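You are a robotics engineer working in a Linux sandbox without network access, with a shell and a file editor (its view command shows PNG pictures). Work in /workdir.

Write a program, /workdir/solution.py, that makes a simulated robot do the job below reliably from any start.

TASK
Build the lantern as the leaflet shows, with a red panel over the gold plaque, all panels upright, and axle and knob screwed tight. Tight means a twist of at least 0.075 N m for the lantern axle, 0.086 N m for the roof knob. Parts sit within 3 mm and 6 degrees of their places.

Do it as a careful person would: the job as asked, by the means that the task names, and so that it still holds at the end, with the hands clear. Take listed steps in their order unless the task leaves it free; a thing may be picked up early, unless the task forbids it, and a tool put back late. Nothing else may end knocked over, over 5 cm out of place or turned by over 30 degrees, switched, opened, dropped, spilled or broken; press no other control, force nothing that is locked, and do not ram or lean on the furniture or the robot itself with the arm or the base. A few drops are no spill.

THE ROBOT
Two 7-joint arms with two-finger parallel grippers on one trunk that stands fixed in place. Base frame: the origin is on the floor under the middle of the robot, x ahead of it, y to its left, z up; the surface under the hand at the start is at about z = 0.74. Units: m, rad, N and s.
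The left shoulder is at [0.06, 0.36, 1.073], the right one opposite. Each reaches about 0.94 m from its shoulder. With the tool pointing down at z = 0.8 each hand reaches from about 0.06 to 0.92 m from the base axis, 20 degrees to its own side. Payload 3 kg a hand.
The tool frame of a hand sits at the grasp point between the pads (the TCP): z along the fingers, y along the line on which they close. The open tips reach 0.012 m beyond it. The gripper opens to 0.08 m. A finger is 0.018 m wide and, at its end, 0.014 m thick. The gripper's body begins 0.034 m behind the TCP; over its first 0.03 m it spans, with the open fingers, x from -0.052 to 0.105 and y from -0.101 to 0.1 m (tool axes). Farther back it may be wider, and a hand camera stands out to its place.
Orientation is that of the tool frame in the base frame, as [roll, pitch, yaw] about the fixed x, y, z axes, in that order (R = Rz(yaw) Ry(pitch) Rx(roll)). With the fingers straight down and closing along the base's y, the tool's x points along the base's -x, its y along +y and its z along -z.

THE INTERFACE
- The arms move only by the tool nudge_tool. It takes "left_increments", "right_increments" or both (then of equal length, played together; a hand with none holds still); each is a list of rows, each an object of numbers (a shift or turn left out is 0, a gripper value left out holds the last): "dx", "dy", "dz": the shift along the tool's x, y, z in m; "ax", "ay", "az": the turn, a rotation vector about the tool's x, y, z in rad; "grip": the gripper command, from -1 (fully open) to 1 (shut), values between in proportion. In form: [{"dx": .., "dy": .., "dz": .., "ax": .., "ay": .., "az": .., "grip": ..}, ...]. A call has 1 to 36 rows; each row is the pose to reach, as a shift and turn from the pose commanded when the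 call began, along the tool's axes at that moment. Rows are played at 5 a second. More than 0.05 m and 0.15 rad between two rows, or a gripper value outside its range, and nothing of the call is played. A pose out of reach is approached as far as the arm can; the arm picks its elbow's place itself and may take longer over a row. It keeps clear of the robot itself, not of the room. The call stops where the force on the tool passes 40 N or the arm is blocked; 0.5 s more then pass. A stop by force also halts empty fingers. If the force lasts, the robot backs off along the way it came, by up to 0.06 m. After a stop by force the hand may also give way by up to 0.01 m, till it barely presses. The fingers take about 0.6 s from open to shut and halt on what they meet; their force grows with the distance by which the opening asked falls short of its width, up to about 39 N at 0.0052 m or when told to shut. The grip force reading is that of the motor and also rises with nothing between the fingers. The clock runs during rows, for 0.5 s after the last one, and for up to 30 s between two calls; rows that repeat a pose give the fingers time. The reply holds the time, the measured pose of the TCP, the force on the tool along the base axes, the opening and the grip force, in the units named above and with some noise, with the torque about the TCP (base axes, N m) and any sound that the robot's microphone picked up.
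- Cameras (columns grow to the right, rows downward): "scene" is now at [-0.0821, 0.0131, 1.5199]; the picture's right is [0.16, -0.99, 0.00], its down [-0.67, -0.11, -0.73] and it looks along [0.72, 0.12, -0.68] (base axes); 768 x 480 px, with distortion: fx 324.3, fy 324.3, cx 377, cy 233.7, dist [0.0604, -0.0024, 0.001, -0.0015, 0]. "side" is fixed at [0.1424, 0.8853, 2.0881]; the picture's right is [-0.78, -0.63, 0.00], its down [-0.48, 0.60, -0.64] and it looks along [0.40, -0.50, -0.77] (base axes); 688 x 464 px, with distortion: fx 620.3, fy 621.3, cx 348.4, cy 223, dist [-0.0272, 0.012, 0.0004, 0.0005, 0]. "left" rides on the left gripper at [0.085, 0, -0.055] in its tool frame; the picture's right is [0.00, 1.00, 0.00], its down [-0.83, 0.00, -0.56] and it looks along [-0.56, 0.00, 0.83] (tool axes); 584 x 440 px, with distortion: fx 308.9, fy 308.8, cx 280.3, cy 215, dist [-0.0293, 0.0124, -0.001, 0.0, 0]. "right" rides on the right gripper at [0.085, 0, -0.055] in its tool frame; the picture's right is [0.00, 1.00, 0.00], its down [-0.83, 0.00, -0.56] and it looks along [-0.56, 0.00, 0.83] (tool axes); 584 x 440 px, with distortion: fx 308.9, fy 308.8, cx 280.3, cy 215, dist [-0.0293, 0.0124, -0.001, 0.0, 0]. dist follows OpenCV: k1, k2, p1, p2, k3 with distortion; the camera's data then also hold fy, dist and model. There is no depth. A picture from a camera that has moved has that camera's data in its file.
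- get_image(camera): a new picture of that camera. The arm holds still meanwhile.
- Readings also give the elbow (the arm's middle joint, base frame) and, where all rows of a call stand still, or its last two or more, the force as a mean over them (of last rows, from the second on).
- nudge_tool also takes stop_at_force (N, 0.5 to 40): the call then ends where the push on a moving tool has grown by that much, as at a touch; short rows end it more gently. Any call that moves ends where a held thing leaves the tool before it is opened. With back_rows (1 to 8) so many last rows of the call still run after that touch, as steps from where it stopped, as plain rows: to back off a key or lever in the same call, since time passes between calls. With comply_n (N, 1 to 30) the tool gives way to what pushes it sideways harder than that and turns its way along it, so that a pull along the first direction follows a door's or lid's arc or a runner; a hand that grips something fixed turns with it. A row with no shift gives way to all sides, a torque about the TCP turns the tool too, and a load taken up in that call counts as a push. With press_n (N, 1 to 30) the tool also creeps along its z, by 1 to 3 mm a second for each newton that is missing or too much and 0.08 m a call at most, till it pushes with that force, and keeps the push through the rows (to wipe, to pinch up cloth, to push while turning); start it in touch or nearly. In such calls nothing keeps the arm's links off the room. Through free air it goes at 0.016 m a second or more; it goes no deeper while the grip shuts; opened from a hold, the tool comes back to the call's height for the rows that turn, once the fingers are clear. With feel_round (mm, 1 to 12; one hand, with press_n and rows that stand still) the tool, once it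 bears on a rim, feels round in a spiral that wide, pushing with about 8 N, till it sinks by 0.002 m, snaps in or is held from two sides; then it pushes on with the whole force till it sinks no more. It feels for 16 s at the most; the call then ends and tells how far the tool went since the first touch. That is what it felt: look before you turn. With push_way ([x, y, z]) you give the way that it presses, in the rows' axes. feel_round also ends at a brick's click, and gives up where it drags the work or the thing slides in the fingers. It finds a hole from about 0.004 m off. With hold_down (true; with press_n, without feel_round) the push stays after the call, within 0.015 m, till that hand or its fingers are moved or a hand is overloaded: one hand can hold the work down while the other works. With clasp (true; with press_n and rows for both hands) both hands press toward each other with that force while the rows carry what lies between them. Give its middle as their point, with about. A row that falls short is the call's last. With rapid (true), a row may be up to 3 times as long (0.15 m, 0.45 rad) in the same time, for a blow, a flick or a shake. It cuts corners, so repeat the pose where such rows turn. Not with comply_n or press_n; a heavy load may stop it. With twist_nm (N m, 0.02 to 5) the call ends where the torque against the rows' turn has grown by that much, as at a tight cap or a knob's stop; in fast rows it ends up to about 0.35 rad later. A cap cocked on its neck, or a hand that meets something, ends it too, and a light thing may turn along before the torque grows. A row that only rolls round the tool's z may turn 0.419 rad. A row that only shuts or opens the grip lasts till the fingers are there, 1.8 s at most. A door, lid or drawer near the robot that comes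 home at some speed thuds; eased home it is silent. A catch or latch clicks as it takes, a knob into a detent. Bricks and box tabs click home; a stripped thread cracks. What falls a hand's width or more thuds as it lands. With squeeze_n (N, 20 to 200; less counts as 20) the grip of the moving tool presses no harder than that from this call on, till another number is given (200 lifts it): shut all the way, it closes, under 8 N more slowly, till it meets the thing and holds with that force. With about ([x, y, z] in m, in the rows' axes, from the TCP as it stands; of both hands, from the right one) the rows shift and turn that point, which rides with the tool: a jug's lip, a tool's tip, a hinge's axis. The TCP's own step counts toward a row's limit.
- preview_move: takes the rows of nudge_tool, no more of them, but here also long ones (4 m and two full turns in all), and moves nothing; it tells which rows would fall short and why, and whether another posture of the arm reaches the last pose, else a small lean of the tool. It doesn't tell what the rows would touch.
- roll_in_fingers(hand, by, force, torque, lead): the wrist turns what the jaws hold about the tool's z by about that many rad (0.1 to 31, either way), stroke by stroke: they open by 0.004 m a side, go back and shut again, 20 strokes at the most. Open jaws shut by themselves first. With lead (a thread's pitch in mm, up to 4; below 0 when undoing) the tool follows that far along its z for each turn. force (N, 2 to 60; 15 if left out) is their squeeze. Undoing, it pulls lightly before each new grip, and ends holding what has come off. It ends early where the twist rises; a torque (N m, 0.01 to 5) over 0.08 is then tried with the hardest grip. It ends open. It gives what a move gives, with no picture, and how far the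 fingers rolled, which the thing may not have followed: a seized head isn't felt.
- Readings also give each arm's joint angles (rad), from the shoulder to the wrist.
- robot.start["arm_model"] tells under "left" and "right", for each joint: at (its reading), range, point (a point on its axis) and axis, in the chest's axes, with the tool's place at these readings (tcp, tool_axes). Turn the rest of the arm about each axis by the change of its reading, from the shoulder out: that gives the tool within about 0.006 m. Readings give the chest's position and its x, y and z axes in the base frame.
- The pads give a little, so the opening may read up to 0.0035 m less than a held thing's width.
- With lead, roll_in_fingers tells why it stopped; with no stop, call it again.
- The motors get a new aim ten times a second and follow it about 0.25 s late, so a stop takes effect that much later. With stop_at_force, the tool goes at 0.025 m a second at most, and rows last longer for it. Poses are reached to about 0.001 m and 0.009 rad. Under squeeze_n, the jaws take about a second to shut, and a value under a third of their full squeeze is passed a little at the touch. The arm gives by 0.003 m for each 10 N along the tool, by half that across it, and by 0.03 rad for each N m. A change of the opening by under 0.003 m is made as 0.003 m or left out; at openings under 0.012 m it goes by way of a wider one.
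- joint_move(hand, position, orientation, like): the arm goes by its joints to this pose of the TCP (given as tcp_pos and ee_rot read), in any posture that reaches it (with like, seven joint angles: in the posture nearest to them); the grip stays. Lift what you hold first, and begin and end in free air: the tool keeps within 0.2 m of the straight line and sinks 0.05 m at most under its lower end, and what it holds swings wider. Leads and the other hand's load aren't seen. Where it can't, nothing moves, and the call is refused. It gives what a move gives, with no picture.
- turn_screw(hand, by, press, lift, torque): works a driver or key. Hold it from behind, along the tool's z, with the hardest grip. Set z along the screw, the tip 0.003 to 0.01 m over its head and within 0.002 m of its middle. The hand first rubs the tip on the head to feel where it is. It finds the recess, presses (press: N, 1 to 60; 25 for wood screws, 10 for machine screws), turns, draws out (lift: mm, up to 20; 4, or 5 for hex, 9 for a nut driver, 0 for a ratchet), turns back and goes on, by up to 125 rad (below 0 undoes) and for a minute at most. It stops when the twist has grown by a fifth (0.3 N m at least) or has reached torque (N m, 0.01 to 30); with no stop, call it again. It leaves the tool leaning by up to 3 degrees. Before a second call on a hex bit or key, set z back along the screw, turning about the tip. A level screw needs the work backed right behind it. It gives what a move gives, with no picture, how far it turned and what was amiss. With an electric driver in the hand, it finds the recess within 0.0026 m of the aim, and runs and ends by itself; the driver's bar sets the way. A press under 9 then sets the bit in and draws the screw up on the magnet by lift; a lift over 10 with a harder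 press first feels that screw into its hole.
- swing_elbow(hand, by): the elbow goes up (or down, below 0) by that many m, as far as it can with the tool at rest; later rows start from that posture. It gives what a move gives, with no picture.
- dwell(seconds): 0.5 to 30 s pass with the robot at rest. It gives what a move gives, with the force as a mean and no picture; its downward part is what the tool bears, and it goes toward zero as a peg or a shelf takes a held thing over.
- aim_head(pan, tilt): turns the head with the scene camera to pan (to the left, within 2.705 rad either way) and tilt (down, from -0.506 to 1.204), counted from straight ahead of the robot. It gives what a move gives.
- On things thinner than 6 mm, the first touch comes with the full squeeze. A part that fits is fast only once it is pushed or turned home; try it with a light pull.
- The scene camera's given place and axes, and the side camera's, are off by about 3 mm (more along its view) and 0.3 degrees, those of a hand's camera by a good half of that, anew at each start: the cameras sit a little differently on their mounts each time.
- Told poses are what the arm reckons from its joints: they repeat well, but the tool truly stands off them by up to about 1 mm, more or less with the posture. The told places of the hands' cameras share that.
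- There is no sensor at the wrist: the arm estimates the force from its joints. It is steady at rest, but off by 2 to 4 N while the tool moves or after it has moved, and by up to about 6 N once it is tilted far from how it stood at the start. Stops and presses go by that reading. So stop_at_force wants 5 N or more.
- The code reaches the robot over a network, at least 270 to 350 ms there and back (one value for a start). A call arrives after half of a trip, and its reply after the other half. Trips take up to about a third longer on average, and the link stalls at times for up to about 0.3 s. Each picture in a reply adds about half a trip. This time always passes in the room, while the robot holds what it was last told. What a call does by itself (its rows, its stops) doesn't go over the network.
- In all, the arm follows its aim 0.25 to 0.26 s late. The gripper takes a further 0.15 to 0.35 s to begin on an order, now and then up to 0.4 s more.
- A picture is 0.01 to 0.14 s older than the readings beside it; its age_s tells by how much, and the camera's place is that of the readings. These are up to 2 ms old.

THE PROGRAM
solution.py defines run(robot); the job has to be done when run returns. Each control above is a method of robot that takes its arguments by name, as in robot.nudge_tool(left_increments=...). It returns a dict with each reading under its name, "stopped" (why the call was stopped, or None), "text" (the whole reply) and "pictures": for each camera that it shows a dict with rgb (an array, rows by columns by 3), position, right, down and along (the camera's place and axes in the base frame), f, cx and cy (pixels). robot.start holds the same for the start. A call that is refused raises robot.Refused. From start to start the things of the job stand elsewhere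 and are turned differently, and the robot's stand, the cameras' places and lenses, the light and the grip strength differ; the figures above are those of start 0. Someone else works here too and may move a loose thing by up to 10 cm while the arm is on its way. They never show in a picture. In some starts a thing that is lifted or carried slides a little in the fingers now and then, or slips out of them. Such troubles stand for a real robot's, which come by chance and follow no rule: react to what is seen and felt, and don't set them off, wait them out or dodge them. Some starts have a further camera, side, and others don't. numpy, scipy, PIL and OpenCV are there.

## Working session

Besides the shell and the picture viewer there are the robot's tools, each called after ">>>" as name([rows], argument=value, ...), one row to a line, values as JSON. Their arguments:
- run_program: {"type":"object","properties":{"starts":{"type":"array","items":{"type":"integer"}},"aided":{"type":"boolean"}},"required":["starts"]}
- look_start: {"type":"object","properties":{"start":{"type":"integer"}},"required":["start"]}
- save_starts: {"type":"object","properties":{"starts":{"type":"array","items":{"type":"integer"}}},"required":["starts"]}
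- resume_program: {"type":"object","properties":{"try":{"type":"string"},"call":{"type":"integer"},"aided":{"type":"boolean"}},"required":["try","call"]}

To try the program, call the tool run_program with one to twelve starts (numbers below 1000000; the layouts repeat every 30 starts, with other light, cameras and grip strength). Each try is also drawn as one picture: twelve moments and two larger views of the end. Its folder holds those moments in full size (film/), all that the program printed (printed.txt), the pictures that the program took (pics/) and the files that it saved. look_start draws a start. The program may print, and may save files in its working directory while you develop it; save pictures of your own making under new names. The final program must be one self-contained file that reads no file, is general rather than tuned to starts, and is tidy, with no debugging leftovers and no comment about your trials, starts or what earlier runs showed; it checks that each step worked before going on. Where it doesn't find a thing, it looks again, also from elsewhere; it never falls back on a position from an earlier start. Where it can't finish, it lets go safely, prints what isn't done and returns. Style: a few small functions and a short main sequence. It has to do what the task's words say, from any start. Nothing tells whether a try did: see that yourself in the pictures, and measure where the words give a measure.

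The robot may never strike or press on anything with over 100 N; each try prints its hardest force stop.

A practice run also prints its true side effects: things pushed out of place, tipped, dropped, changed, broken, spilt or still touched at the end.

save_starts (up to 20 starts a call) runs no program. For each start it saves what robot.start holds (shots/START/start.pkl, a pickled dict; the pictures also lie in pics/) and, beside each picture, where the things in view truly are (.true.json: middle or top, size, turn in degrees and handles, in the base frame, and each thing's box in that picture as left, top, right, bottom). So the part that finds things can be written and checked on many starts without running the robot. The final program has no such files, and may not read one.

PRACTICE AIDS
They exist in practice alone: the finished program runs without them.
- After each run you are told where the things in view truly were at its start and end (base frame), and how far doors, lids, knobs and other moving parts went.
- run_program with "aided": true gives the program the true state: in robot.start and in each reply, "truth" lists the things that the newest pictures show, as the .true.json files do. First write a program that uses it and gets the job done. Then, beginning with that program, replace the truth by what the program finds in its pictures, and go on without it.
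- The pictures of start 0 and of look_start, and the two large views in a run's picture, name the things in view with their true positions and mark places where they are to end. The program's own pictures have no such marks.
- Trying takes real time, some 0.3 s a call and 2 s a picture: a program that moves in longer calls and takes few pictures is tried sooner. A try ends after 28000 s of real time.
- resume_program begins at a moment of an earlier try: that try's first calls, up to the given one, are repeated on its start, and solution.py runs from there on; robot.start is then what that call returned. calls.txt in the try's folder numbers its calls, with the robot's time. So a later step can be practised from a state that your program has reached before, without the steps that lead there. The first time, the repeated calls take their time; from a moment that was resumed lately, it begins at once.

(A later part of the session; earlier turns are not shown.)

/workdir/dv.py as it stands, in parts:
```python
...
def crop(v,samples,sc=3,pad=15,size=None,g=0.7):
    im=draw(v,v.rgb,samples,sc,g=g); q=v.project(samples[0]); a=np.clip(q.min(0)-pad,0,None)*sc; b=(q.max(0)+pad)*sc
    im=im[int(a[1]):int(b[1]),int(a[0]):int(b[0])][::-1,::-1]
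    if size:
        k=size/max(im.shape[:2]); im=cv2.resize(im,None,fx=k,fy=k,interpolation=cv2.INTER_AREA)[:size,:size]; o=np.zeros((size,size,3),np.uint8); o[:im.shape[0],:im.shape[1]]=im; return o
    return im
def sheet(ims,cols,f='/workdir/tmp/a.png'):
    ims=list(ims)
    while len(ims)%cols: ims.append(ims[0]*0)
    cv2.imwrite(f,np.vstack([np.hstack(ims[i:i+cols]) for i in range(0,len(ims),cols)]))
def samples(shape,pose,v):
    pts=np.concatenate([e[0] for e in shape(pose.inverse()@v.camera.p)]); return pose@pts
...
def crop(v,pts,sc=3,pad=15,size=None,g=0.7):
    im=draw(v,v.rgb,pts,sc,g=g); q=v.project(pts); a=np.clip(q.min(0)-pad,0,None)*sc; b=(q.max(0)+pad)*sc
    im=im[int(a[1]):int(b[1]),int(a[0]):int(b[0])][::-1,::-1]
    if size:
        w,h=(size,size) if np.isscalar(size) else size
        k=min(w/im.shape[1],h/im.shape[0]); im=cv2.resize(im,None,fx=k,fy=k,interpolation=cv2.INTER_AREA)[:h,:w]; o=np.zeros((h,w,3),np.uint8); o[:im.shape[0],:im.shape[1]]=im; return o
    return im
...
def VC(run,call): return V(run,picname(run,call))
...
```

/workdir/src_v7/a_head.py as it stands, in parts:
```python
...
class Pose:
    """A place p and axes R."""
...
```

```bash
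cd /workdir; cat l m.py ed.py hs.py; ls; ls runs | tail -30
```

```text
#!/bin/sh
python /workdir/lg.py "$@" | grep -v '<genexpr>'
# m.py cols scale RUN:name[:x0,y0,x1,y1] ... (hand pictures are turned by 180 degrees; the crop is in the turned picture)
from dv import *
cols,W=int(sys.argv[1]),int(sys.argv[2]); H=W*3//4; ims=[]; run=None
for a in sys.argv[3:]:
    p=a.split(':')
    if p[0]: run=glob.glob(f'/workdir/runs/{p[0]}*')[0]
    if p[1][0]=='c': p[1]=picname(run.split('/')[-1],int(p[1][1:]))
    f=sorted(glob.glob(f'{run}/pics/{p[1]}*.png')+glob.glob(f'{run}/{p[1]}*.png')+glob.glob(f'{run}/{p[1]}*.jpg'))[0]; im=cv2.imread(f)
    if '/pics/' in f and('left' in f or 'right' in f): im=im[::-1,::-1]
    if len(p)>2: x0,y0,x1,y1=map(int,p[2].split(',')); im=im[y0:y1,x0:x1]
    k=min(W/im.shape[1],H/im.shape[0]); im=cv2.resize((255*(im/255.)**.8).astype(np.uint8),None,fx=k,fy=k,interpolation=cv2.INTER_CUBIC if k>1 else cv2.INTER_AREA)[:H,:W]
    o=np.zeros((H,W,3),np.uint8); o[:im.shape[0],:im.shape[1]]=im; cv2.putText(o,f.split('/')[-1][:-4],(5,18),0,0.55,(0,0,255),2); ims.append(o)
while len(ims)%cols: ims.append(ims[0]*0)
cv2.imwrite('/workdir/tmp/a.png',np.vstack([np.hstack(ims[i:i+cols]) for i in range(0,len(ims),cols)]))
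def sub(f,a,b,n=1):
    f='/workdir/src/'+f if '/' not in f else f
    s=open(f).read(); assert a in s,(f,a); open(f,'w').write(s.replace(a,b,n))
def cut(f,a,b,new):
    f='/workdir/src/'+f if '/' not in f else f
    s=open(f).read(); i=s.index(a); j=s.index(b,i) if b else len(s); open(f,'w').write(s[:i]+new+s[j:])
# scene_at(run, call): a Scene with the state saved at or before this call
from dv import *
class Fake:
    def __init__(s,n=0): s.start=pickle.load(open(f'/workdir/shots/{n}/start.pkl','rb'))
def scene_at(run,call):
    f=[f for f in sorted(glob.glob(f'/workdir/runs/{run}*/state_*.pkl')) if int(f[-8:-4])<=call][-1]; st=pickle.load(open(f,'rb')); sc=Scene(Fake())
    for k,(p,slot,seat) in st['things'].items(): t=sc.things[k]; t.pose=p and Pose(*p); t.slot=slot; t.seat=seat and Pose(*seat); t.play,t.fallen=st['more'][k]
    if st['edge'] is not None:
        un=lambda b:np.unpackbits(b)[:GRID[...,0].size].reshape(GRID.shape[:2])>0
        top=un(st['edge']); sc.table_edge=distance_to(~top)+.01*top; sc.bare=un(st['bare'])
    sc.plaque_known=st['plaque']; return sc
def fingers(v,opening=.08): return v.without(*[v.tool@finger(opening,s) for s in(1,-1)])
def views_of(run,calls):
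    out=[]
    for c in calls:
        v=VC(run,c); out.append(v if 'scene' in picname(run,c) else fingers(v))
    return out
def plan_pic(sc,part=None,marks=(),k=3):
    im=np.dstack([(sc.table_edge>0)*90+sc.bare*60]*3).astype(np.uint8); h=relief(sc.others(part)); im[h>0]=np.c_[(h[h>0]-.74)*1200,255-(h[h>0]-.74)*1200,0*h[h>0]+80].clip(0,255)
    if part: im[relief([part])>0]=(0,0,255)
    for m in marks: im[cells(m[None])]=(255,255,255)
    return cv2.resize(im[20:200,30:-30][::-1,::-1].copy(),None,fx=k,fy=k,interpolation=0)
build.py
dv.py
e.py
ed.py
exp1.py
exp2.py
explib.py
geo.py
hs.py
l
lg.py
m.py
pics
runs
shots
solution.py
src
src_v5
src_v6
src_v7
start0
t1.py
t10.py
t11.py
t12.py
t13.py
t2.py
t3.py
t4.py
t5.py
t6.py
t7.py
t8.py
t9.py
t_mock.py
t_plan.py
t_search.py
tmp
vw.py
022_start4
023_start36
023_start42
023_start48
023_start49
024_start37
024_start43
024_start51
024_start55
025_start60
025_start61
025_start62
025_start63
025_start65
025_start66
025_start68
025_start69
026_start60
027_start70
027_start71
027_start72
027_start73
028_start102
028_start76
028_start79
028_start90
029_start106
029_start109
029_start120
029_start132
```

```bash
cd /workdir && cat dv.py t_mock.py t8.py t13.py build.py
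```

```text
import pickle,glob,json,re,sys,time
for f in sorted(glob.glob('/workdir/src/[a-y]_*.py')): exec(compile(open(f).read(),f,'exec'))
from geo import load
np.set_printoptions(precision=4,suppress=True,linewidth=160)
def truth(s):
    seen={}
    for f in sorted(glob.glob(f'/workdir/shots/{s%30}/pics/*.true.json')):
        for t in json.load(open(f))['things']: seen[(t['name'],tuple(t['centre']))]=t
    return lambda n:[t for t in seen.values() if n in t['name']]
def draw(v,rgb,samples,sc=2,col=(0,255,0),im=None,g=0.7):
    if im is None: im=cv2.resize((255*(rgb[:,:,::-1]/255.)**g).astype(np.uint8),None,fx=sc,fy=sc,interpolation=cv2.INTER_CUBIC)
    for q,s in zip(v.project(samples[0]),samples[3]):
        if s: cv2.circle(im,(int((q[0]+.5)*sc*16-8),int((q[1]+.5)*sc*16-8)),16,col,-1,cv2.LINE_AA,4)
    return im
import functools
@functools.cache
def cal(run,hand): return camera_error(load(run,'000_'+hand)) if hand in('left','right') else np.zeros(3)
def V(run,name):
    p=load(run,name); v=View(p,cal(run,name.split('_')[1])); v.rgb=p['rgb']; return v
def crop(v,samples,sc=3,pad=15,size=None,g=0.7):
    im=draw(v,v.rgb,samples,sc,g=g); q=v.project(samples[0]); a=np.clip(q.min(0)-pad,0,None)*sc; b=(q.max(0)+pad)*sc
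    im=im[int(a[1]):int(b[1]),int(a[0]):int(b[0])][::-1,::-1]
    if size:
        k=size/max(im.shape[:2]); im=cv2.resize(im,None,fx=k,fy=k,interpolation=cv2.INTER_AREA)[:size,:size]; o=np.zeros((size,size,3),np.uint8); o[:im.shape[0],:im.shape[1]]=im; return o
    return im
def sheet(ims,cols,f='/workdir/tmp/a.png'):
    ims=list(ims)
    while len(ims)%cols: ims.append(ims[0]*0)
    cv2.imwrite(f,np.vstack([np.hstack(ims[i:i+cols]) for i in range(0,len(ims),cols)]))
def samples(shape,pose,v):
    pts=np.concatenate([e[0] for e in shape(pose.inverse()@v.camera.p)]); return pose@pts
def draw(v,rgb,pts,sc=2,col=(0,255,0),im=None,g=0.7):
    if im is None: im=cv2.resize((255*(rgb[:,:,::-1]/255.)**g).astype(np.uint8),None,fx=sc,fy=sc,interpolation=cv2.INTER_CUBIC)
    for q in v.project(pts): cv2.circle(im,(int((q[0]+.5)*sc*16-8),int((q[1]+.5)*sc*16-8)),18,col,-1,cv2.LINE_AA,4)
    return im
def crop(v,pts,sc=3,pad=15,size=None,g=0.7):
    im=draw(v,v.rgb,pts,sc,g=g); q=v.project(pts); a=np.clip(q.min(0)-pad,0,None)*sc; b=(q.max(0)+pad)*sc
    im=im[int(a[1]):int(b[1]),int(a[0]):int(b[0])][::-1,::-1]
    if size:
        w,h=(size,size) if np.isscalar(size) else size
        k=min(w/im.shape[1],h/im.shape[0]); im=cv2.resize(im,None,fx=k,fy=k,interpolation=cv2.INTER_AREA)[:h,:w]; o=np.zeros((h,w,3),np.uint8); o[:im.shape[0],:im.shape[1]]=im; return o
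    return im
def V(run,name):
    p=load(run,name); h=name.split('_')[1]
    has=glob.glob(f'/workdir/runs/{run}*/pics/000_left.png')
    v=View(p,cal(run if has else '010',h)); v.rgb=p['rgb']; v.tool=View(p).camera@MOUNT.inverse(); return v
def tilt_of(P): return rotvec(P.R)
def gfit(groups,shape,k0,ks,reaches=(5,3,3,2,2,2)):
    """groups: [(views,pose,spread)]; shape(eye,k). joint fit of shape params and poses"""
    k0=np.array(k0,float); ks=np.array(ks,float); n=len(k0); N=n+6*len(groups); x=np.zeros(N)
    def P(i,x):
        _,pose,sp=groups[i]; y=x[n+6*i:n+6*i+6]*np.array(sp); return Pose(pose.p+y[:3],turn(y[3:])@pose.R)
    for reach in reaches:
        J=[];G=[];W=[]
        for i,(views,_,_) in enumerate(groups):
            now=P(i,x)
            for v in views:
                eye=now.inverse()@v.camera.p
                def S(x): return list(map(np.concatenate,zip(*shape(eye,k0+x[:n]*ks))))
                pts,tg,c=S(x); nr,gap,w,seen=find_edges(v,now@pts,tg@now.R.T,c,reach); q=v.project(now@pts)
                j=np.zeros((len(pts),N))
                for a in list(range(n))+list(range(n+6*i,n+6*i+6)):
                    y=x.copy(); y[a]+=1e-3; p2=S(y)[0] if a<n else pts
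                    if p2.shape==pts.shape: j[:,a]=((v.project(P(i,y)@p2)-q)*nr).sum(1)*1e3
                J.append(j);G.append(gap);W.append(w)
        J=np.vstack(J);G=np.concatenate(G);W=np.concatenate(W); st=np.zeros(N)
        for sc in (.6,.4,.25,.2):
            t=W/(1+((G-J@st)/(sc*reach))**2)**2/2; H=(J.T*t)@J+np.eye(N); st=np.linalg.solve(H,(J.T*t)@G-x)
        x=x+st
    print('k',k0+x[:n]*ks,'sd mm',np.sqrt(np.diag(np.linalg.inv(H)))[:n]*ks*1e3,'share',round(W[abs(G)<1.2].sum()/len(W),2))
    return k0+x[:n]*ks,[P(i,x) for i in range(len(groups))]
MOUNT = Pose((0.085, 0, -0.0555), turn((-0.4675, -0.4675, 1.5202)))
def camera_error(picture):
    view = View(picture); tool = view.camera @ MOUNT.inverse()
    found, _ = best_fit([view], pads_shape, tool, [0.003] * 3 + [0] * 3, tool)
    return (tool.p - found.p) @ view.camera.R
def picname(run,call):
    run=glob.glob(f'/workdir/runs/{run}*')[0]
    calls=[int(re.match(r'\[(\d+)',l).group(1)) for l in open(f'{run}/log.txt') if ' pic ' in l]
    fs=sorted((f.split('/')[-1][:-4] for f in glob.glob(f'{run}/pics/*.png') if '/000_' not in f),key=lambda f:int(f.split('_')[0]))
    return fs[len(fs)-len(calls)+calls.index(call)]
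def VC(run,call): return V(run,picname(run,call))
def state(run,call):
    f=[f for f in sorted(glob.glob(f'/workdir/runs/{run}*/state_*.pkl')) if int(f[-8:-4])<=call][-1]; st=pickle.load(open(f,'rb')); th=all_things()
    old='post 0' in st['things']
    for k,(p,slot,seat) in st['things'].items(): t=th[NEW(k) if old else k]; t.pose=p and Pose(*p); t.slot=slot; t.seat=seat and Pose(*seat)
    return th
def NEW(k): return k[:-1]+str(int(k[-1])+1) if k[-1].isdigit() else k
# kinematic mock: catches python errors and counts rows.  t_mock.py DROP_RATE N...
import sys; RATE=float(sys.argv.pop(1))
src=open('t_plan.py').read().split("def P(")[0]; exec(src)
import inspect, builtins, collections
MOST=99; TRUE={}; STAT=collections.Counter()
def where(): return [f.function for f in inspect.stack()[3:9]]
class Mock:
    class Refused(Exception): pass
    def __init__(s,n):
        s.start=pickle.load(open(f'shots/{n}/start.pkl','rb')); s.r=dict(s.start); s.t=0; s.n=0; s.pics=0; s.dice=np.random.default_rng(n)
        s.mount={h:s.pose(h).inverse()@View(s.start['pictures'][h]).camera for h in('left','right')}
    def pose(s,h): return Pose(s.r[h+'_tcp_pos'],Rotation.from_euler('xyz',s.r[h+'_ee_rot']).as_matrix())
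    def get_image(s,camera):
        p=dict(s.start['pictures'][camera]); s.pics+=1
        if camera in s.mount: c=s.pose(camera)@s.mount[camera]; p.update(position=c.p,right=c.R[:,0],down=c.R[:,1],along=c.R[:,2])
        return dict(s.r,pictures={camera:p})
    def dwell(s,seconds): s.t+=seconds; return dict(s.r,stopped=None)
    def nudge_tool(s,**k):
        h='left' if 'left_increments' in k else 'right'; rows=k[h+'_increments']; P0=last=s.pose(h); assert 1<=len(rows)<=36; s.n+=1
        H=[x for x in SC.hands if x.name==h][0]; O=[x for x in SC.hands if x is not H][0]; w=H.side*H.angles[6]; dist=0; said=set(); st=inspect.stack(); fn=[f.function for f in st]
        hts=relief([t for t in SC.others(SC.busy) if t.name!='leaflet']); s.r['stopped']=None
        def say(k,*a):
            if k not in said: said.add(k); builtins.print('  ',k,h,*a,fn[3:9])
        for r in rows:
            P=P0@Pose([r.get(a,0) for a in('dx','dy','dz')],turn([r.get(a,0) for a in('ax','ay','az')]))
            assert norm(P.p-last.p)<=.05 and norm(rotvec(P.R@last.R.T))<=.15,(norm(P.p-last.p),norm(rotvec(P.R@last.R.T))); dist+=norm(P.p-last.p); last=P; w=H.twist(P,w)
            if abs(w+H.side*PI/4)>2.86: say('wrist out',round(w,2))
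            if H.bend(P)<-.52: say('bent',P.p,round(H.bend(P),2))
            if H.stretch(P)>.7194 and 'look_over' not in fn: say('stretched',P.p)
            if 'grip' in r: s.r[h+'_opening']=(1-r['grip'])*.04
            pts=H.body(P,s.r[h+'_opening'])
            if (pts[:,2]<hts[cells(pts)]-.002).any() and 'drag' not in fn: say('hits',P.p,[t.name for t in SC.others(SC.busy) if (pts[:,2]<relief([t])[cells(pts)]-.002).any()])
            gap=norm(pts[:,None]-O.body(O.pose,O.opening)).min()
            if gap<.012: say('hands meet',P.p,round(gap,3))
            if H.held and 'carry' in fn and s.dice.random()<RATE/25*.3**STAT[H.held.name] and STAT['drops']<MOST and not (H.held.name in('roof','lamp')):
                part=H.held; STAT[part.name]+=1; STAT['drops']+=1; gapm=distance_to(relief(SC.others(part))>0)
                for _ in range(1000):
                    mid=at(P.p+s.dice.normal(0,.06,3),TABLE); R=turn(s.dice.uniform(0,7)*Z)@turn(PI/2*X)@turn((s.dice.uniform(0,7) if 'panel' not in part.name else 0)*Z)
                    T=at_rest(part,Pose(mid,R)@Pose(-part.middle)); c=cells(T@part.points)
                    if gapm[c].min()>0 and SC.table_edge[c].min()>0: break
                TRUE[part.name]=T; s.r[h+'_opening']=0; s.r['stopped']='the held thing left the tool'; builtins.print('  drop',part.name,mid.round(2)); break
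        s.t+=.9+(dist/.025 if 'stop_at_force' in k else len(rows)/5)
        if st[3].function=='take' and st[2].function=='shut': s.r[h+'_opening']=st[3].frame.f_locals['grip'].width
        s.r[h+'_tcp_pos']=P.p; s.r[h+'_ee_rot']=Rotation.from_matrix(P.R).as_euler('xyz'); s.r[h+'_joint angles']=[0]*6+[w*H.side]
        if 'drag' in fn and 'touch' in fn: s.r['stopped']='changed by'; s.r[h+'_tcp_pos']=P.p+.012*Z; STAT['drags']+=1
        return dict(s.r)
    def joint_move(s,hand,position,orientation,like):
        s.t+=5; builtins.print('  joint_move',hand,np.round(position,2),where()); s.r[hand+'_tcp_pos']=position; s.r[hand+'_ee_rot']=orientation; s.r[hand+'_joint angles']=[0]*6+[like[6]]; return dict(s.r,stopped=None)
    def roll_in_fingers(s,**k): s.t+=k['by']*4; return dict(s.r,**{'fingers rolled':k['by']})
def see_lantern(*a): pass
def best_fit(views,shape,pose,*a,**k):
    fit(views,shape,pose,*a,reaches=(2,)); return pose,.8
def fit_knob(views,knob,middle): return (Pose(at(knob.pose.p,TABLE+.0122),turn(bearing(knob.pose.R[:,2])*Z)@LYING) if knob.pose.R[2,2]<.7 else standing(at(knob.pose.p,TABLE))),.8
def fit_any_way(views,part,poses,flips=0): return poses[0],.8
def hunt(views,clues,part,places):
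    if part.name in TRUE: part.pose=TRUE.pop(part.name)
    return part.pose
def survey(scene,all_round=False):
    for hand,spot in sorted(zip(scene.hands,LOOKOUTS[0]),key=lambda m:abs(m[0].pose.p[1])-abs(m[1][1])): scene.cross(hand,hand.within_reach(Pose((*spot,1.12),down(0,.35))),None if hand.held else .08)
    return [h.look() for h in scene.hands]
STEPS=[(a,b,survey if 'finding' in a else c) for a,b,c in STEPS]
_S=Scene
def print(*a):
    if a[0]!='done:' and 'left the tool' not in str(a[-1]): builtins.print(*[str(x)[:100] for x in a])
for n in map(int,sys.argv[1:]):
    Scene=_S; SC=setup(n); m=Mock(n); SC.robot=m; STAT.clear()
    for h in SC.hands: h.robot=m
    Scene=lambda r:SC
    t=time.time(); run(m); print(n,'calls',m.n,'pics',m.pics,'sim time',round(m.t),'cpu',round(time.time()-t),'drops',STAT['drops'],'drags',STAT['drags'])
# t8.py KIND N...: one forced drop in the step of this kind, with the earlier parts seated
import sys,warnings; warnings.simplefilter('ignore'); KIND=sys.argv[1]; NS=list(map(int,sys.argv[2:])); sys.argv=[0,'0']
exec(open('t_mock.py').read())
def forward(sc,k):
    th=sc.things; here=sc.base.pose.p; goal=working_spot(sc); off=distance_to_way(here,goal)
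    for p in map(th.get,('drum','lamp','knob')):
        if off[cells(p.pose.p[None])]<(.22 if p.name=='knob' else .155): p.pose=standing(free_spots(sc,p,off>(.24 if p.name=='knob' else .19))[0])
    th['knob'].pose=standing(at(th['knob'].pose.p,TABLE)); sc.put(sc.base,Pose(goal,sc.base.pose.R))
    for name,kind,step in STEPS[:k]:
        if not kind: continue
        p=sorted([p for p in sc.parts(kind) if not p.seat],key=lambda p:p.pose.p[0])[0]; kw=getattr(step,'keywords',{})
        if kind=='post': p.seat=standing(at(SOCKET*heading(SIXTHS[kw['socket']]),.01),SIXTHS[kw['socket']])
        elif 'side' in kw: a=SIXTHS[kw['side']]+PI/6; p.seat=standing(at(SOCKET*.866*heading(a),.023),a+PI/2)
        else: p.seat=standing((0,0,dict(axle=.022,lamp=.024,drum=.064,roof=.1395)[kind]))
        p.slot=None; p.pose=sc.base.pose@p.seat
def pic(sc,part):
    im=np.dstack([(sc.table_edge>0)*90+sc.bare*60]*3).astype(np.uint8); h=relief(sc.others(part)); im[h>0]=np.c_[(h[h>0]-.74)*1200,255-(h[h>0]-.74)*1200,0*h[h>0]+80].clip(0,255)
    im[relief([part])>0]=(0,0,255); im[cells(part.pose.p[None])]=255; return cv2.resize(im[20:200,30:-30][::-1,::-1].copy(),None,fx=1.5,fy=1.5,interpolation=0)
ims=[]; bad=0; drags=0; _print=print
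for n in NS:
    Scene=_S; SC=setup(n%30); m=Mock(n%30); m.dice=np.random.default_rng(n); SC.robot=m; STAT.clear(); RATE=2; TRIES=2
    for h in SC.hands: h.robot=m
    ks=[i for i,s in enumerate(STEPS) if s[1] and re.match(KIND,s[1])]; k=ks[m.dice.integers(len(ks))]; forward(SC,k)
    import io,contextlib; buf=io.StringIO(); ok=True; MOST=1
    with contextlib.redirect_stdout(buf):
        try: attempt(SC,*STEPS[k][1:])
        except Trouble: ok=False
    out=[l for l in buf.getvalue().split('\n') if l and not l.startswith('  drop')]; drags+=STAT['drags']
    if not ok or out:
        builtins.print(n,STEPS[k][0],'ok' if ok else 'FAIL','drags',STAT['drags'],(SC.busy.pose@SC.busy.middle).round(2),*[o[:130] for o in out[:1]])
    if not ok: bad+=1; ims.append(cv2.putText(pic(SC,SC.busy),str(n),(3,18),0,.6,(255,255,255),2))
builtins.print(KIND,'fails',bad,'of',len(NS),'drags',drags)
if ims: sheet(ims,3,f'tmp/f_{KIND[:3]}.png')
# first survey of recorded runs, offline
from hs import *
import dv
LOG=[]
_s=Map.search
def s(self,*a): r=_s(self,*a); LOG.append('%.2f'%r[1]); return r
Map.search=s
_f=dv.fit_standing
def f(*a): r=_f(*a); LOG.append('s%.2f'%r[1]); return r
dv.fit_standing=f
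def one(run):
    L=open(f'/workdir/runs/{run}/log.txt').read(); cs=[int(x) for x in re.findall(r'\[(\d+) \d+s\] pic',L)[:3]]
    ref=state(run,sorted(int(f[-8:-4]) for f in glob.glob(f'/workdir/runs/{run}/state_*'))[1]); sc=Scene(Fake()); chart=Map(views_of(run,cs)); find_table(sc,chart); found=[]; line=run[4:]
    for thing in map(sc.things.get,LOOKS):
        if thing.name=='drum': chart.hide([part.pose @ body for bearer in found for part, _ in sc.riders(bearer) for body in part.bodies])
        LOG.clear(); ok=find(sc,chart,thing,(sc.table_edge>0)&(relief(found)==0))
        if thing.pose: found.append(thing)
        d=norm((thing.pose@thing.middle-ref[thing.name].pose@thing.middle)[:2])*1e3 if ok else 0
        line+=f" {thing.name[:2]}{'' if ok else ' NO'} {' '.join(LOG).replace('0.','.')}"+(f' D{d:.0f}' if d>5 else '')
    return line
if __name__=='__main__':
    from multiprocessing import Pool
    runs=[r.split('/')[-2] for p in sys.argv[1:] for r in sorted(glob.glob(f'/workdir/runs/{p}*/log.txt')) if '026' not in r]
    for l in Pool(4).imap(one,runs): print(l)
# build.py [dev [RUN CALL] [NAME=VALUE ...]]
import glob,sys
s=''.join(open(f).read() for f in sorted(glob.glob('/workdir/src/[a-y]_*.py')))
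a=[x for x in sys.argv if '=' not in x]
if 'dev' in a: s+='\n\n'+open('/workdir/src/z_dev.py').read()+''.join(x+'\n' for x in sys.argv if '=' in x)
if len(a)>3: s+=f"RESUME = {open(glob.glob(f'/workdir/runs/{a[2]}*/state_{int(a[3]):04d}.pkl')[0],'rb').read()!r}\n"
open('/workdir/solution.py','w').write(s); compile(s,'s','exec'); print(len(s.split('\n')),'lines')
```

```bash
cd /workdir
cp -r src src_v8; W=210 ./l 029_start132 236 300 | cut -c1-230
```

```text
[236 738s] nudge l 1 {squeeze_n: 200} [.6475 .3396 .875] F [.4 -1.5 1.5] o .0237 25.0 q [-.6 .5 .6 2.1 -.4 .7 -.3]
[237 744s] nudge l 27 [.6406 .085 .8998] F [-.6 -2.0 .0] o .0237 25.4 q [-.2 .6 .8 1.8 -.6 .9 -.4]
[238 744s] fit see_held post [.6401 .0859 .773] d [0 -.1 -.1] [1 0 -16] share .71
[238 744s] fit see_held post [.64 .0858 .7728] d [-.1 -.2 -.2] [1 1 -28] share .71
[238 744s] fit see_lantern base [.6264 .0031 .7402] d [.5 1.3 .2] [0 0 4] share .75
[239 747s] nudge l 1 [.6419 .0867 .8927] F [.2 -1.4 .6] o .0237 25.0 q [-.2 .7 .8 1.8 -.6 .9 -.4]
[240 748s] nudge l 5 {sf: 8} [.6421 .0868 .877] F [.5 -.8 3.8] o .0237 24.5 q [-.2 .7 .7 1.8 -.6 .9 -.4]
[241 750s] nudge l 1 [.6421 .0868 .8759] F [.0 -1.5 1.0] o .0396 .0 q [-.2 .7 .7 1.8 -.6 .9 -.4]
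[242 751s] nudge l 2 [.6414 .0865 .9457] F [-1.6 -.9 -.1] o .0396 .1 q [-.3 .6 .8 1.8 -.5 1 -.5]
[243 751s] fit height_over_seat post [.6423 .0874 .7505] d [.9 .4 .5] [0 1 -1] share .48
[243 751s] fit height_over_seat post [.6421 .0881 .7517] d [.6 1.1 -6.3] [-2 0 2] share .47
[243 751s] fit height_over_seat post [.6422 .0878 .7632] d [.7 .8 -2.8] [-1 1 -2] share .37
[243 751s] fit height_over_seat post [.6423 .0875 .775] d [.8 .4 0] [0 0 -4] share .35
[243 751s] fit height_over_seat post [.6423 .0875 .7835] d [.8 .5 -.5] [-1 1 -3] share .32
[243 751s] PRINT done: post in socket 3
[243 751s] plan post 6 left [0 0 .127] .0235 twists -.69 .36 stretch .507 .497 cost .2 .2 lean .00 [.5612 .0581 .75] .0s
[243 751s] > take post 6 left
[244 756s] nudge l 13 [.6538 .4132 .9317] F [.6 -1.8 -.3] o .0426 .1 q [-.7 .4 .7 2 -.3 .8 -.5]
[245 756s] fit st post [.6526 .414 .7481] d [-.4 1.4 .1] [-1 0 -16] share .87
[245 756s] fit st post [.6525 .4141 .7481] d [-.5 1.4 .1] [-1 0 -15] share .87
[246 760s] nudge l 2 {sf: 10} [.6524 .4136 .8748] F [-1.3 -2.1 1.0] o .0426 .0 q [-.7 .5 .6 2 -.4 .7 -.4]
[247 760s] fit st post [.6521 .4147 .7484] d [-.5 .6 .3] [-1 1 4] share .86
[247 760s] fit st post [.652 .4147 .7484] d [-.5 .7 .3] [-1 1 5] share .86
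[248 763s] nudge l 1 {squeeze_n: 200} [.6525 .4137 .8751] F [-.2 -1.6 1.1] o .0237 24.9 q [-.7 .5 .6 2 -.4 .7 -.4]
[249 770s] nudge l 32 [.5631 .0579 .9012] F [-.4 -1.2 -.1] o .0237 25.7 q [-.1 .4 .7 2.1 -.4 .8 .6]
[250 770s] fit see_held post [.5618 .0578 .7745] d [-.4 -.1 -.1] [0 2 0] share .62
[250 770s] fit see_held post [.5616 .0578 .7745] d [-.6 0 0] [0 3 1] share .62
[250 770s] fit see_lantern base [.6265 .0028 .7401] d [.2 -.3 .1] [0 0 0] share .76
[251 772s] nudge l 1 [.5634 .0578 .8925] F [-1.6 -1.2 .5] o .0237 25.1 q [-.1 .5 .7 2.1 -.4 .7 .6]
[252 773s] nudge l 1 [.5621 .0579 .8925] F [-.9 -2.5 .4] o .0237 25.2 q [-.1 .5 .7 2.1 -.4 .7 .6]
[253 775s] nudge l 5 {sf: 8} [.5622 .058 .8771] F [-1.2 -1.1 2.0] o .0237 24.9 q [-.1 .5 .6 2.1 -.4 .7 .7]
[254 776s] nudge l 1 [.5622 .0581 .8759] F [-.1 -1.2 .4] o .0396 .1 q [-.1 .5 .6 2.1 -.4 .7 .7]
[255 778s] nudge l 2 [.5613 .0575 .946] F [-.8 -2.1 -.5] o .0396 .1 q [-.2 .3 .7 2.1 -.3 .8 .6]
[256 778s] fit height_over_seat post [.5615 .0582 .7507] d [.1 .3 .7] [-1 0 0] share .56
[256 778s] fit height_over_seat post [.5609 .0583 .7519] d [-.4 .4 -6.1] [-1 -2 5] share .55
[256 778s] fit height_over_seat post [.5611 .0582 .7635] d [-.3 .3 -2.5] [-1 -1 -2] share .38
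[256 778s] fit height_over_seat post [.5616 .0581 .7778] d [.2 .3 2.8] [0 0 -2] share .37
[256 778s] fit height_over_seat post [.561 .0583 .7803] d [-.3 .4 -3.7] [0 -1 -2] share .36
[256 778s] PRINT done: post in socket 4
[256 778s] plan post 1 left [0 0 .127] .0235 twists .62 .49 stretch .435 .533 cost .2 .5 lean .01 [.5463 -.0261 .75] .0s
[256 778s] > take post 1 left
[257 782s] nudge l 10 [.5762 .2703 .932] F [-1.0 -.6 1.3] o .0426 .2 q [-.4 .2 .6 2.3 -.1 .7 .7]
[258 782s] fit st post [.5754 .2697 .7476] d [0 .3 .2] [2 1 9] share .89
[258 782s] fit st post [.5754 .2697 .7476] d [0 .3 .2] [2 1 9] share .89
[259 786s] nudge l 2 {sf: 10} [.5759 .2704 .8749] F [-1.1 -.5 .8] o .0426 .2 q [-.4 .3 .6 2.3 -.3 .6 .8]
[260 786s] fit st post [.5745 .2698 .7482] d [-.9 .1 .6] [1 2 -5] share .88
[260 786s] fit st post [.5743 .2697 .7482] d [-1.1 .1 .6] [0 3 -5] share .88
[261 788s] nudge l 1 {squeeze_n: 200} [.5759 .2707 .8749] F [-.4 -.8 .6] o .0237 25.3 q [-.4 .3 .5 2.3 -.3 .6 .8]
[262 796s] nudge l 33 [.547 -.0262 .9013] F [-.8 -1.0 .2] o .0237 25.4 q [0 .6 .7 1.9 -.5 .8 .8]
[263 796s] fit see_held post [.5461 -.027 .7742] d [-.1 0 0] [-1 0 2] share .60
[263 796s] fit see_held post [.5459 -.027 .7743] d [-.3 .1 .1] [-1 1 5] share .59
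[263 796s] fit see_lantern base [.6274 .0026 .7399] d [.8 -.2 -.1] [0 0 -1] share .55
[264 798s] nudge l 1 [.5482 -.0263 .8926] F [-1.0 -1.6 .8] o .0237 25.3 q [0 .6 .7 1.9 -.5 .8 .8]
[265 799s] nudge l 1 [.5482 -.0265 .8926] F [-1.0 -1.4 .9] o .0237 25.0 q [0 .6 .7 1.9 -.5 .8 .8]
[266 801s] nudge l 5 {sf: 8} [.5482 -.0269 .8869] F [-.1 -.4 .2] o .0237 25.0 q [0 .6 .7 1.9 -.5 .8 .8] TOUCH4
[267 802s] nudge l 4 {sf: 8} [.5481 -.0267 .8769] F [.5 -.3 4.6] o .0237 25.0 q [0 .6 .7 1.9 -.5 .8 .8]
[268 804s] nudge l 1 [.5483 -.0268 .8758] F [-.1 -.3 1.6] o .0396 .0 q [0 .6 .7 1.9 -.5 .8 .8]
[269 805s] nudge l 2 [.5483 -.0265 .9463] F [-1.9 -.9 -1.3] o .0396 .0 q [0 .5 .7 1.9 -.4 .9 .8]
[270 805s] fit height_over_seat post [.5469 -.0262 .7502] d [-.3 0 .2] [-2 0 3] share .51
[270 805s] fit height_over_seat post [.5461 -.026 .7515] d [-1 .2 -6.5] [-3 -2 4] share .50
[270 805s] fit height_over_seat post [.5466 -.0262 .7624] d [-.5 .1 -3.6] [-1 -1 0] share .35
[270 805s] fit height_over_seat post [.5469 -.0262 .7736] d [-.2 0 -1.4] [-1 0 -1] share .32
[270 805s] fit height_over_seat post [.5468 -.0262 .7819] d [-.4 .1 -2.1] [-2 0 0] share .33
[270 805s] PRINT done: post in socket 5
[270 805s] plan post 4 left [.0029 .0008 .028] .0235 twists -1.28 -1.28 stretch .680 .680 cost 1.0 1.0 lean .05 [.7682 .0874 .7517] .2s
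[270 805s] > take post 4 left
[271 811s] nudge l 19 [.769 .115 .808] F [-1.1 -.5 .5] o .0426 .0 q [-.1 1.1 .7 1.2 -.7 1.1 -1]
[272 811s] fit st post [.7683 .0878 .7517] d [.1 .4 0] [0 -1 0] share .84
[272 811s] fit st post [.7683 .0879 .7517] d [.1 .5 0] [0 -1 0] share .84
[273 814s] nudge l 2 {sf: 10} [.7699 .1162 .7556] F [-1.0 -.5 .9] o .0426 .1 q [-.1 1.3 .7 1.1 -.7 1.1 -1]
[274 814s] fit st post [.7685 .0885 .7521] d [.2 .6 .4] [6 -1 -1] share .52
[274 814s] fit st post [.7685 .0895 .7524] d [.2 1.6 .7] [6 -3 -1] share .50
[275 817s] nudge l 1 {squeeze_n: 200} [.77 .1164 .7557] F [-.9 -.6 .9] o .0227 25.0 q [-.1 1.3 .7 1.1 -.7 1.1 -1]
[275 817s] > hand_over left
[276 825s] nudge l 35 [.6503 .1382 .9279] F [-.3 -3.9 -2.4] o .0227 25.2 q [-.9 .9 1.2 2 .3 .6 .2]
[277 829s] nudge l 16 [.6005 .0794 .9801] F [-.2 -3.7 -1.6] o .0225 24.9 q [-1 1.2 1.3 2.1 .9 .6 .8]
[278 834s] nudge r 17 [.6007 .0771 1.1394] F [-.2 .5 -1.5] o .0419 .1 q [.4 .5 .3 1.2 -.1 1.4 -1.1]
[279 834s] > fit_any_way post 4
[279 834s] fit fit_any_way post [.6014 .0769 .9526] d [0 0 0] [0 1 -11] share .29
[279 834s] fit fit_any_way post [.6015 .0769 .9525] d [0 0 0] [0 1 -7] share .29
[279 834s] fit_any_way [.6018 .0768 1.022] [0 0 1] .29
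[279 834s] > take post 4 right
[280 838s] nudge r 5 [.6017 .0757 1.137] F [.0 .8 -.3] o .0419 .0 q [.4 .5 .3 1.2 -.1 1.4 -1.1]
[281 838s] fit st post [.6014 .0768 .9525] d [-.1 -.2 0] [0 0 -1] share .27
[281 838s] fit st post [.6014 .0767 .9525] d [-.1 -.2 0] [0 0 0] share .27
[281 838s] PRINT trouble: the post 4 isnt seen where it was
[281 838s] > recover
[282 841s] dwell r 0 {seconds: 2} [.6017 .0757 1.1371] F [-.1 .7 -.3] o .0419 .0 q [.4 .5 .3 1.2 -.1 1.4 -1.1]
[283 843s] nudge r 1 [.6017 .0756 1.1371] F [.0 .7 -.2] o .0568 .1 q [.4 .5 .3 1.2 -.1 1.4 -1.1]
[284 844s] nudge r 2 [.6022 .0751 1.1877] F [-1.5 -.9 -1.3] o .0568 .1 q [.5 .5 .3 1.1 -.2 1.6 -1.1]
[285 848s] nudge r 17 [.4212 -.4998 1.1187] F [-1.2 -1.4 -1.4] o .0568 .0 q [-.2 -.5 -.1 2.5 -.1 1.2 -.3]
[285 848s] > survey
[286 854s] nudge l 23 [.6595 .28 1.1206] F [-.2 -3.2 -1.5] o .0225 25.4 q [-.6 .6 1.1 1.3 -.4 1.8 .4]
[287 857s] nudge r 11 [.6595 -.1994 1.1181] F [-.5 -1.1 -2.4] o .0798 .1 q [.1 .5 .2 1.3 0 1.8 .3]
[290 857s] search [] [.628 .006 .74] yaw -.70 score .90
[290 857s] fit st <lambda> [.6256 .0014 .7401] d [-2.4 -4.6 .1] [-2 1 -7] share .60
[290 857s] fit st <lambda> [.6256 .0014 .7401] d [-1.7 -1.2 .1] [-2 1 -7] share .60
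[290 857s] search [roof] [.888 .298 .74] yaw .79 score .84
[290 857s] fit st roof [.8919 .2947 .7401] d [3.9 -3.3 .1] [0 0 24] share .43
[290 857s] fit st roof [.8923 .2951 .7399] d [-1 -2.7 -.1] [0 0 2] share .43
[290 857s] search [block] [.612 .31 .74] yaw -.09 score .86
[290 857s] fit st block [.6123 .3077 .7396] d [.3 -2.3 -.4] [0 0 14] share .70
[290 857s] fit st block [.6123 .3077 .7396] d [.6 -.3 -.4] [0 0 5] share .70
[290 857s] search [] [.732 -.338 .74] yaw -1.31 score .70
[290 857s] fit st comb [.7282 -.3417 .74] d [-3.8 -3.7 0] [0 0 -6] share .63
[290 857s] fit st comb [.7282 -.3417 .74] d [-.2 -.4 0] [0 0 1] share .62
[290 857s] search [leaflet] [.936 -.29 .74] yaw .00 score .78
[290 857s] search [knob] [.716 -.546 .74] yaw .00 score .91
[290 857s] knob [.7158 -.5661 .7522] [-.03 1 0] share .65
[290 857s] > hand_over left
[291 866s] nudge r 11 [.4219 -.5007 1.1208] F [.9 .9 -2.1] o .0798 .0 q [-.2 -.5 -.1 2.5 -.1 1.2 -.3]
[292 871s] nudge l 23 [.5998 .0807 .9799] F [-2.0 -5.6 -1.7] o .0225 25.0 q [-1 1.2 1.3 2.2 .9 .6 .8]
[293 877s] nudge r 17 [.599 .0788 1.1389] F [.2 1.1 -1.0] o .0421 .1 q [.4 .5 .3 1.2 -.1 1.4 -1.1]
[294 877s] > fit_any_way post 4
[294 877s] fit fit_any_way post [.6009 .078 .9523] d [.1 0 0] [0 0 -6] share .31
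[294 877s] fit fit_any_way post [.6009 .078 .9523] d [0 0 0] [0 1 -5] share .31
[294 877s] fit_any_way [.6009 .0779 1.0218] [0 0 1] .31
[294 877s] > take post 4 right
[295 880s] nudge r 5 [.6013 .0767 1.1373] F [-.6 .9 .0] o .0421 .0 q [.4 .5 .3 1.2 -.2 1.4 -1.1]
[296 880s] fit st post [.6012 .078 .9523] d [.2 .1 0] [0 0 2] share .29
[296 880s] fit st post [.6012 .078 .9523] d [.2 .1 0] [0 0 1] share .29
[296 880s] PRINT trouble: the post 4 isnt seen where it was
[296 880s] > recover
[297 884s] dwell r 0 {seconds: 2} [.6013 .077 1.1369] F [.5 .5 -.4] o .0421 .0 q [.4 .5 .3 1.2 -.2 1.4 -1.1]
[298 885s] nudge r 1 [.6013 .0769 1.1369] F [.5 .6 -.3] o .0573 .1 q [.4 .5 .3 1.2 -.2 1.4 -1.1]
[299 887s] nudge r 2 [.6008 .0766 1.1865] F [.3 .9 -2.1] o .0573 .0 q [.5 .5 .3 1.1 -.2 1.6 -1.1]
[300 891s] nudge r 17 [.4188 -.4994 1.1191] F [-.3 1.3 -.9] o .0573 .0 q [-.2 -.5 -.1 2.5 -.1 1.2 -.3]
[300 891s] > survey
```

```bash
cd /workdir && cat > t14.py <<'E'
from hs import *
run='029_start132'
ims=[]
for c,P in((279,Pose((.6014,.0769,.9526))),(281,Pose((.6014,.0769,.9526))),(296,Pose((.6012,.078,.9523)))):
    v=VC(run,c); pts=samples(post_shape,P,v)
    ims.append(crop(v,pts,sc=4,pad=60,size=500))
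sheet(ims,3)
E
python t14.py; W=200 ./l 029_start132 320 380 'nudge|PRINT|>' | cut -c1-260 | sed -n '1,24p;60,100p'
```

```text
[320 943s] fit st <lambda> [.6256 .0014 .7401] d [-2.4 -4.6 .1] [-1 1 1] share .58
[320 943s] fit st <lambda> [.6256 .0013 .74] d [-.4 -.1 0] [-1 1 1] share .58
[320 943s] > hand_over left
[321 952s] nudge r 11 [.4208 -.4998 1.1191] F [.9 -.8 -2.5] o .0799 .1 q [-.2 -.5 -.1 2.5 -.1 1.2 -.3]
[322 957s] nudge l 23 [.5989 .0797 .9802] F [-2.1 -4.9 -1.3] o .0225 24.9 q [-1 1.2 1.3 2.2 .8 .6 .8]
[323 963s] nudge r 17 [.5989 .0771 1.1379] F [-.4 1.3 -2.4] o .042 .0 q [.4 .5 .3 1.3 -.2 1.4 -1.1]
[324 963s] > fit_any_way post 4
[324 963s] > take post 4 right
[325 966s] nudge r 5 [.6003 .0764 1.1369] F [-.9 1.0 -1.8] o .042 .0 q [.4 .5 .3 1.3 -.2 1.4 -1.1]
[326 966s] PRINT trouble: the post 4 isnt seen where it was
[326 966s] > recover
[328 971s] nudge r 1 [.6003 .0763 1.1369] F [-.9 1.0 -1.7] o .057 .1 q [.4 .5 .3 1.3 -.2 1.4 -1.1]
[329 972s] nudge r 2 [.6003 .0756 1.1873] F [.1 1.7 -.8] o .057 .0 q [.4 .5 .3 1.1 -.2 1.6 -1.1]
[330 977s] nudge r 17 [.4198 -.4986 1.1183] F [-1.7 .4 -1.9] o .057 .0 q [-.2 -.5 -.1 2.5 -.1 1.2 -.3]
[330 977s] > lay_down left
[331 983s] nudge l 22 [.5679 .1308 .8237] F [-1.6 -4.9 .9] o .0225 24.8 q [-1 1.3 1.1 2.1 .7 .7 .6] stopped in row 22 (left hand): the force on the tool passed its limit at 44 N (the readings are from
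[331 983s] PRINT trouble: the left hand stopped in row 22 (left hand): the force on the tool passed its limit at 44 N (the readings are from after the stop); the commanded pose is now the measured one
[331 983s] > recover
[333 987s] nudge r 1 [.4196 -.4988 1.1185] F [-.3 .2 -1.3] o .072 .1 q [-.2 -.5 -.1 2.5 -.1 1.2 -.3]
[334 988s] nudge r 2 [.419 -.4982 1.1684] F [-1.0 .4 -2.1] o .072 .1 q [-.2 -.6 -.1 2.4 -.1 1.3 -.3]
[335 990s] nudge r 5 [.42 -.5002 1.1201] F [-.7 1.2 -1.8] o .072 .1 q [-.2 -.5 -.1 2.5 -.1 1.2 -.3]
[335 990s] > survey
[336 997s] nudge l 29 [.6609 .282 1.1184] F [-.2 -2.5 -1.2] o .0225 25.2 q [-.6 .6 1 1.3 -.4 1.8 .4]
[337 1000s] nudge r 11 [.6592 -.1987 1.1181] F [-2.4 -.3 -1.8] o .0799 .1 q [.1 .5 .2 1.3 0 1.8 .3]
[370 1087s] fit st <lambda> [.6256 .0016 .7401] d [-.1 .1 .1] [-1 1 -3] share .56
[370 1087s] > hand_over left
[371 1096s] nudge r 11 [.42 -.4999 1.1209] F [-1.4 .9 -2.7] o .0799 .1 q [-.2 -.5 -.1 2.5 -.1 1.2 -.3]
[372 1102s] nudge l 23 [.601 .0803 .9801] F [-2.3 -4.2 -2.5] o .0225 25.6 q [-1 1.1 1.3 2.1 .9 .7 .8]
[373 1107s] nudge r 17 [.6027 .0766 1.1408] F [-2.9 1.3 -2.1] o .0419 .1 q [.4 .5 .3 1.2 -.1 1.4 -1.1]
[374 1107s] > fit_any_way post 4
[374 1107s] > take post 4 right
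[375 1110s] nudge r 5 [.6015 .0754 1.1372] F [.9 1.9 -.7] o .0419 .1 q [.4 .5 .3 1.3 -.2 1.4 -1.1]
[376 1110s] PRINT trouble: the post 4 isnt seen where it was
[376 1110s] PRINT Stopped: no success in 8 tries. Not done: post in socket 6 red panel on side 1 red panel on side 3 red panel on side 5 yellow panel on side 2 yellow panel on side 4 yellow panel on s
[376 1110s] > lay_down left
[377 1115s] nudge r 17 [.417 -.5 1.1199] F [-1.2 -1.0 -3.2] o .0419 .0 q [-.2 -.6 -.1 2.5 -.1 1.2 -.3]
[378 1121s] nudge l 22 [.5686 .129 .8231] F [-2.3 -3.5 1.7] o .0225 25.2 q [-.9 1.3 1 2.1 .8 .7 .6] stopped in row 22 (left hand): the force on the tool passed its limit at 46 N (the readings are from
[378 1121s] PRINT The hands arent clear: the left hand stopped in row 22 (left hand): the force on the tool passed its limit at 46 N (the readings are from after the stop); the commanded pose is now t
```

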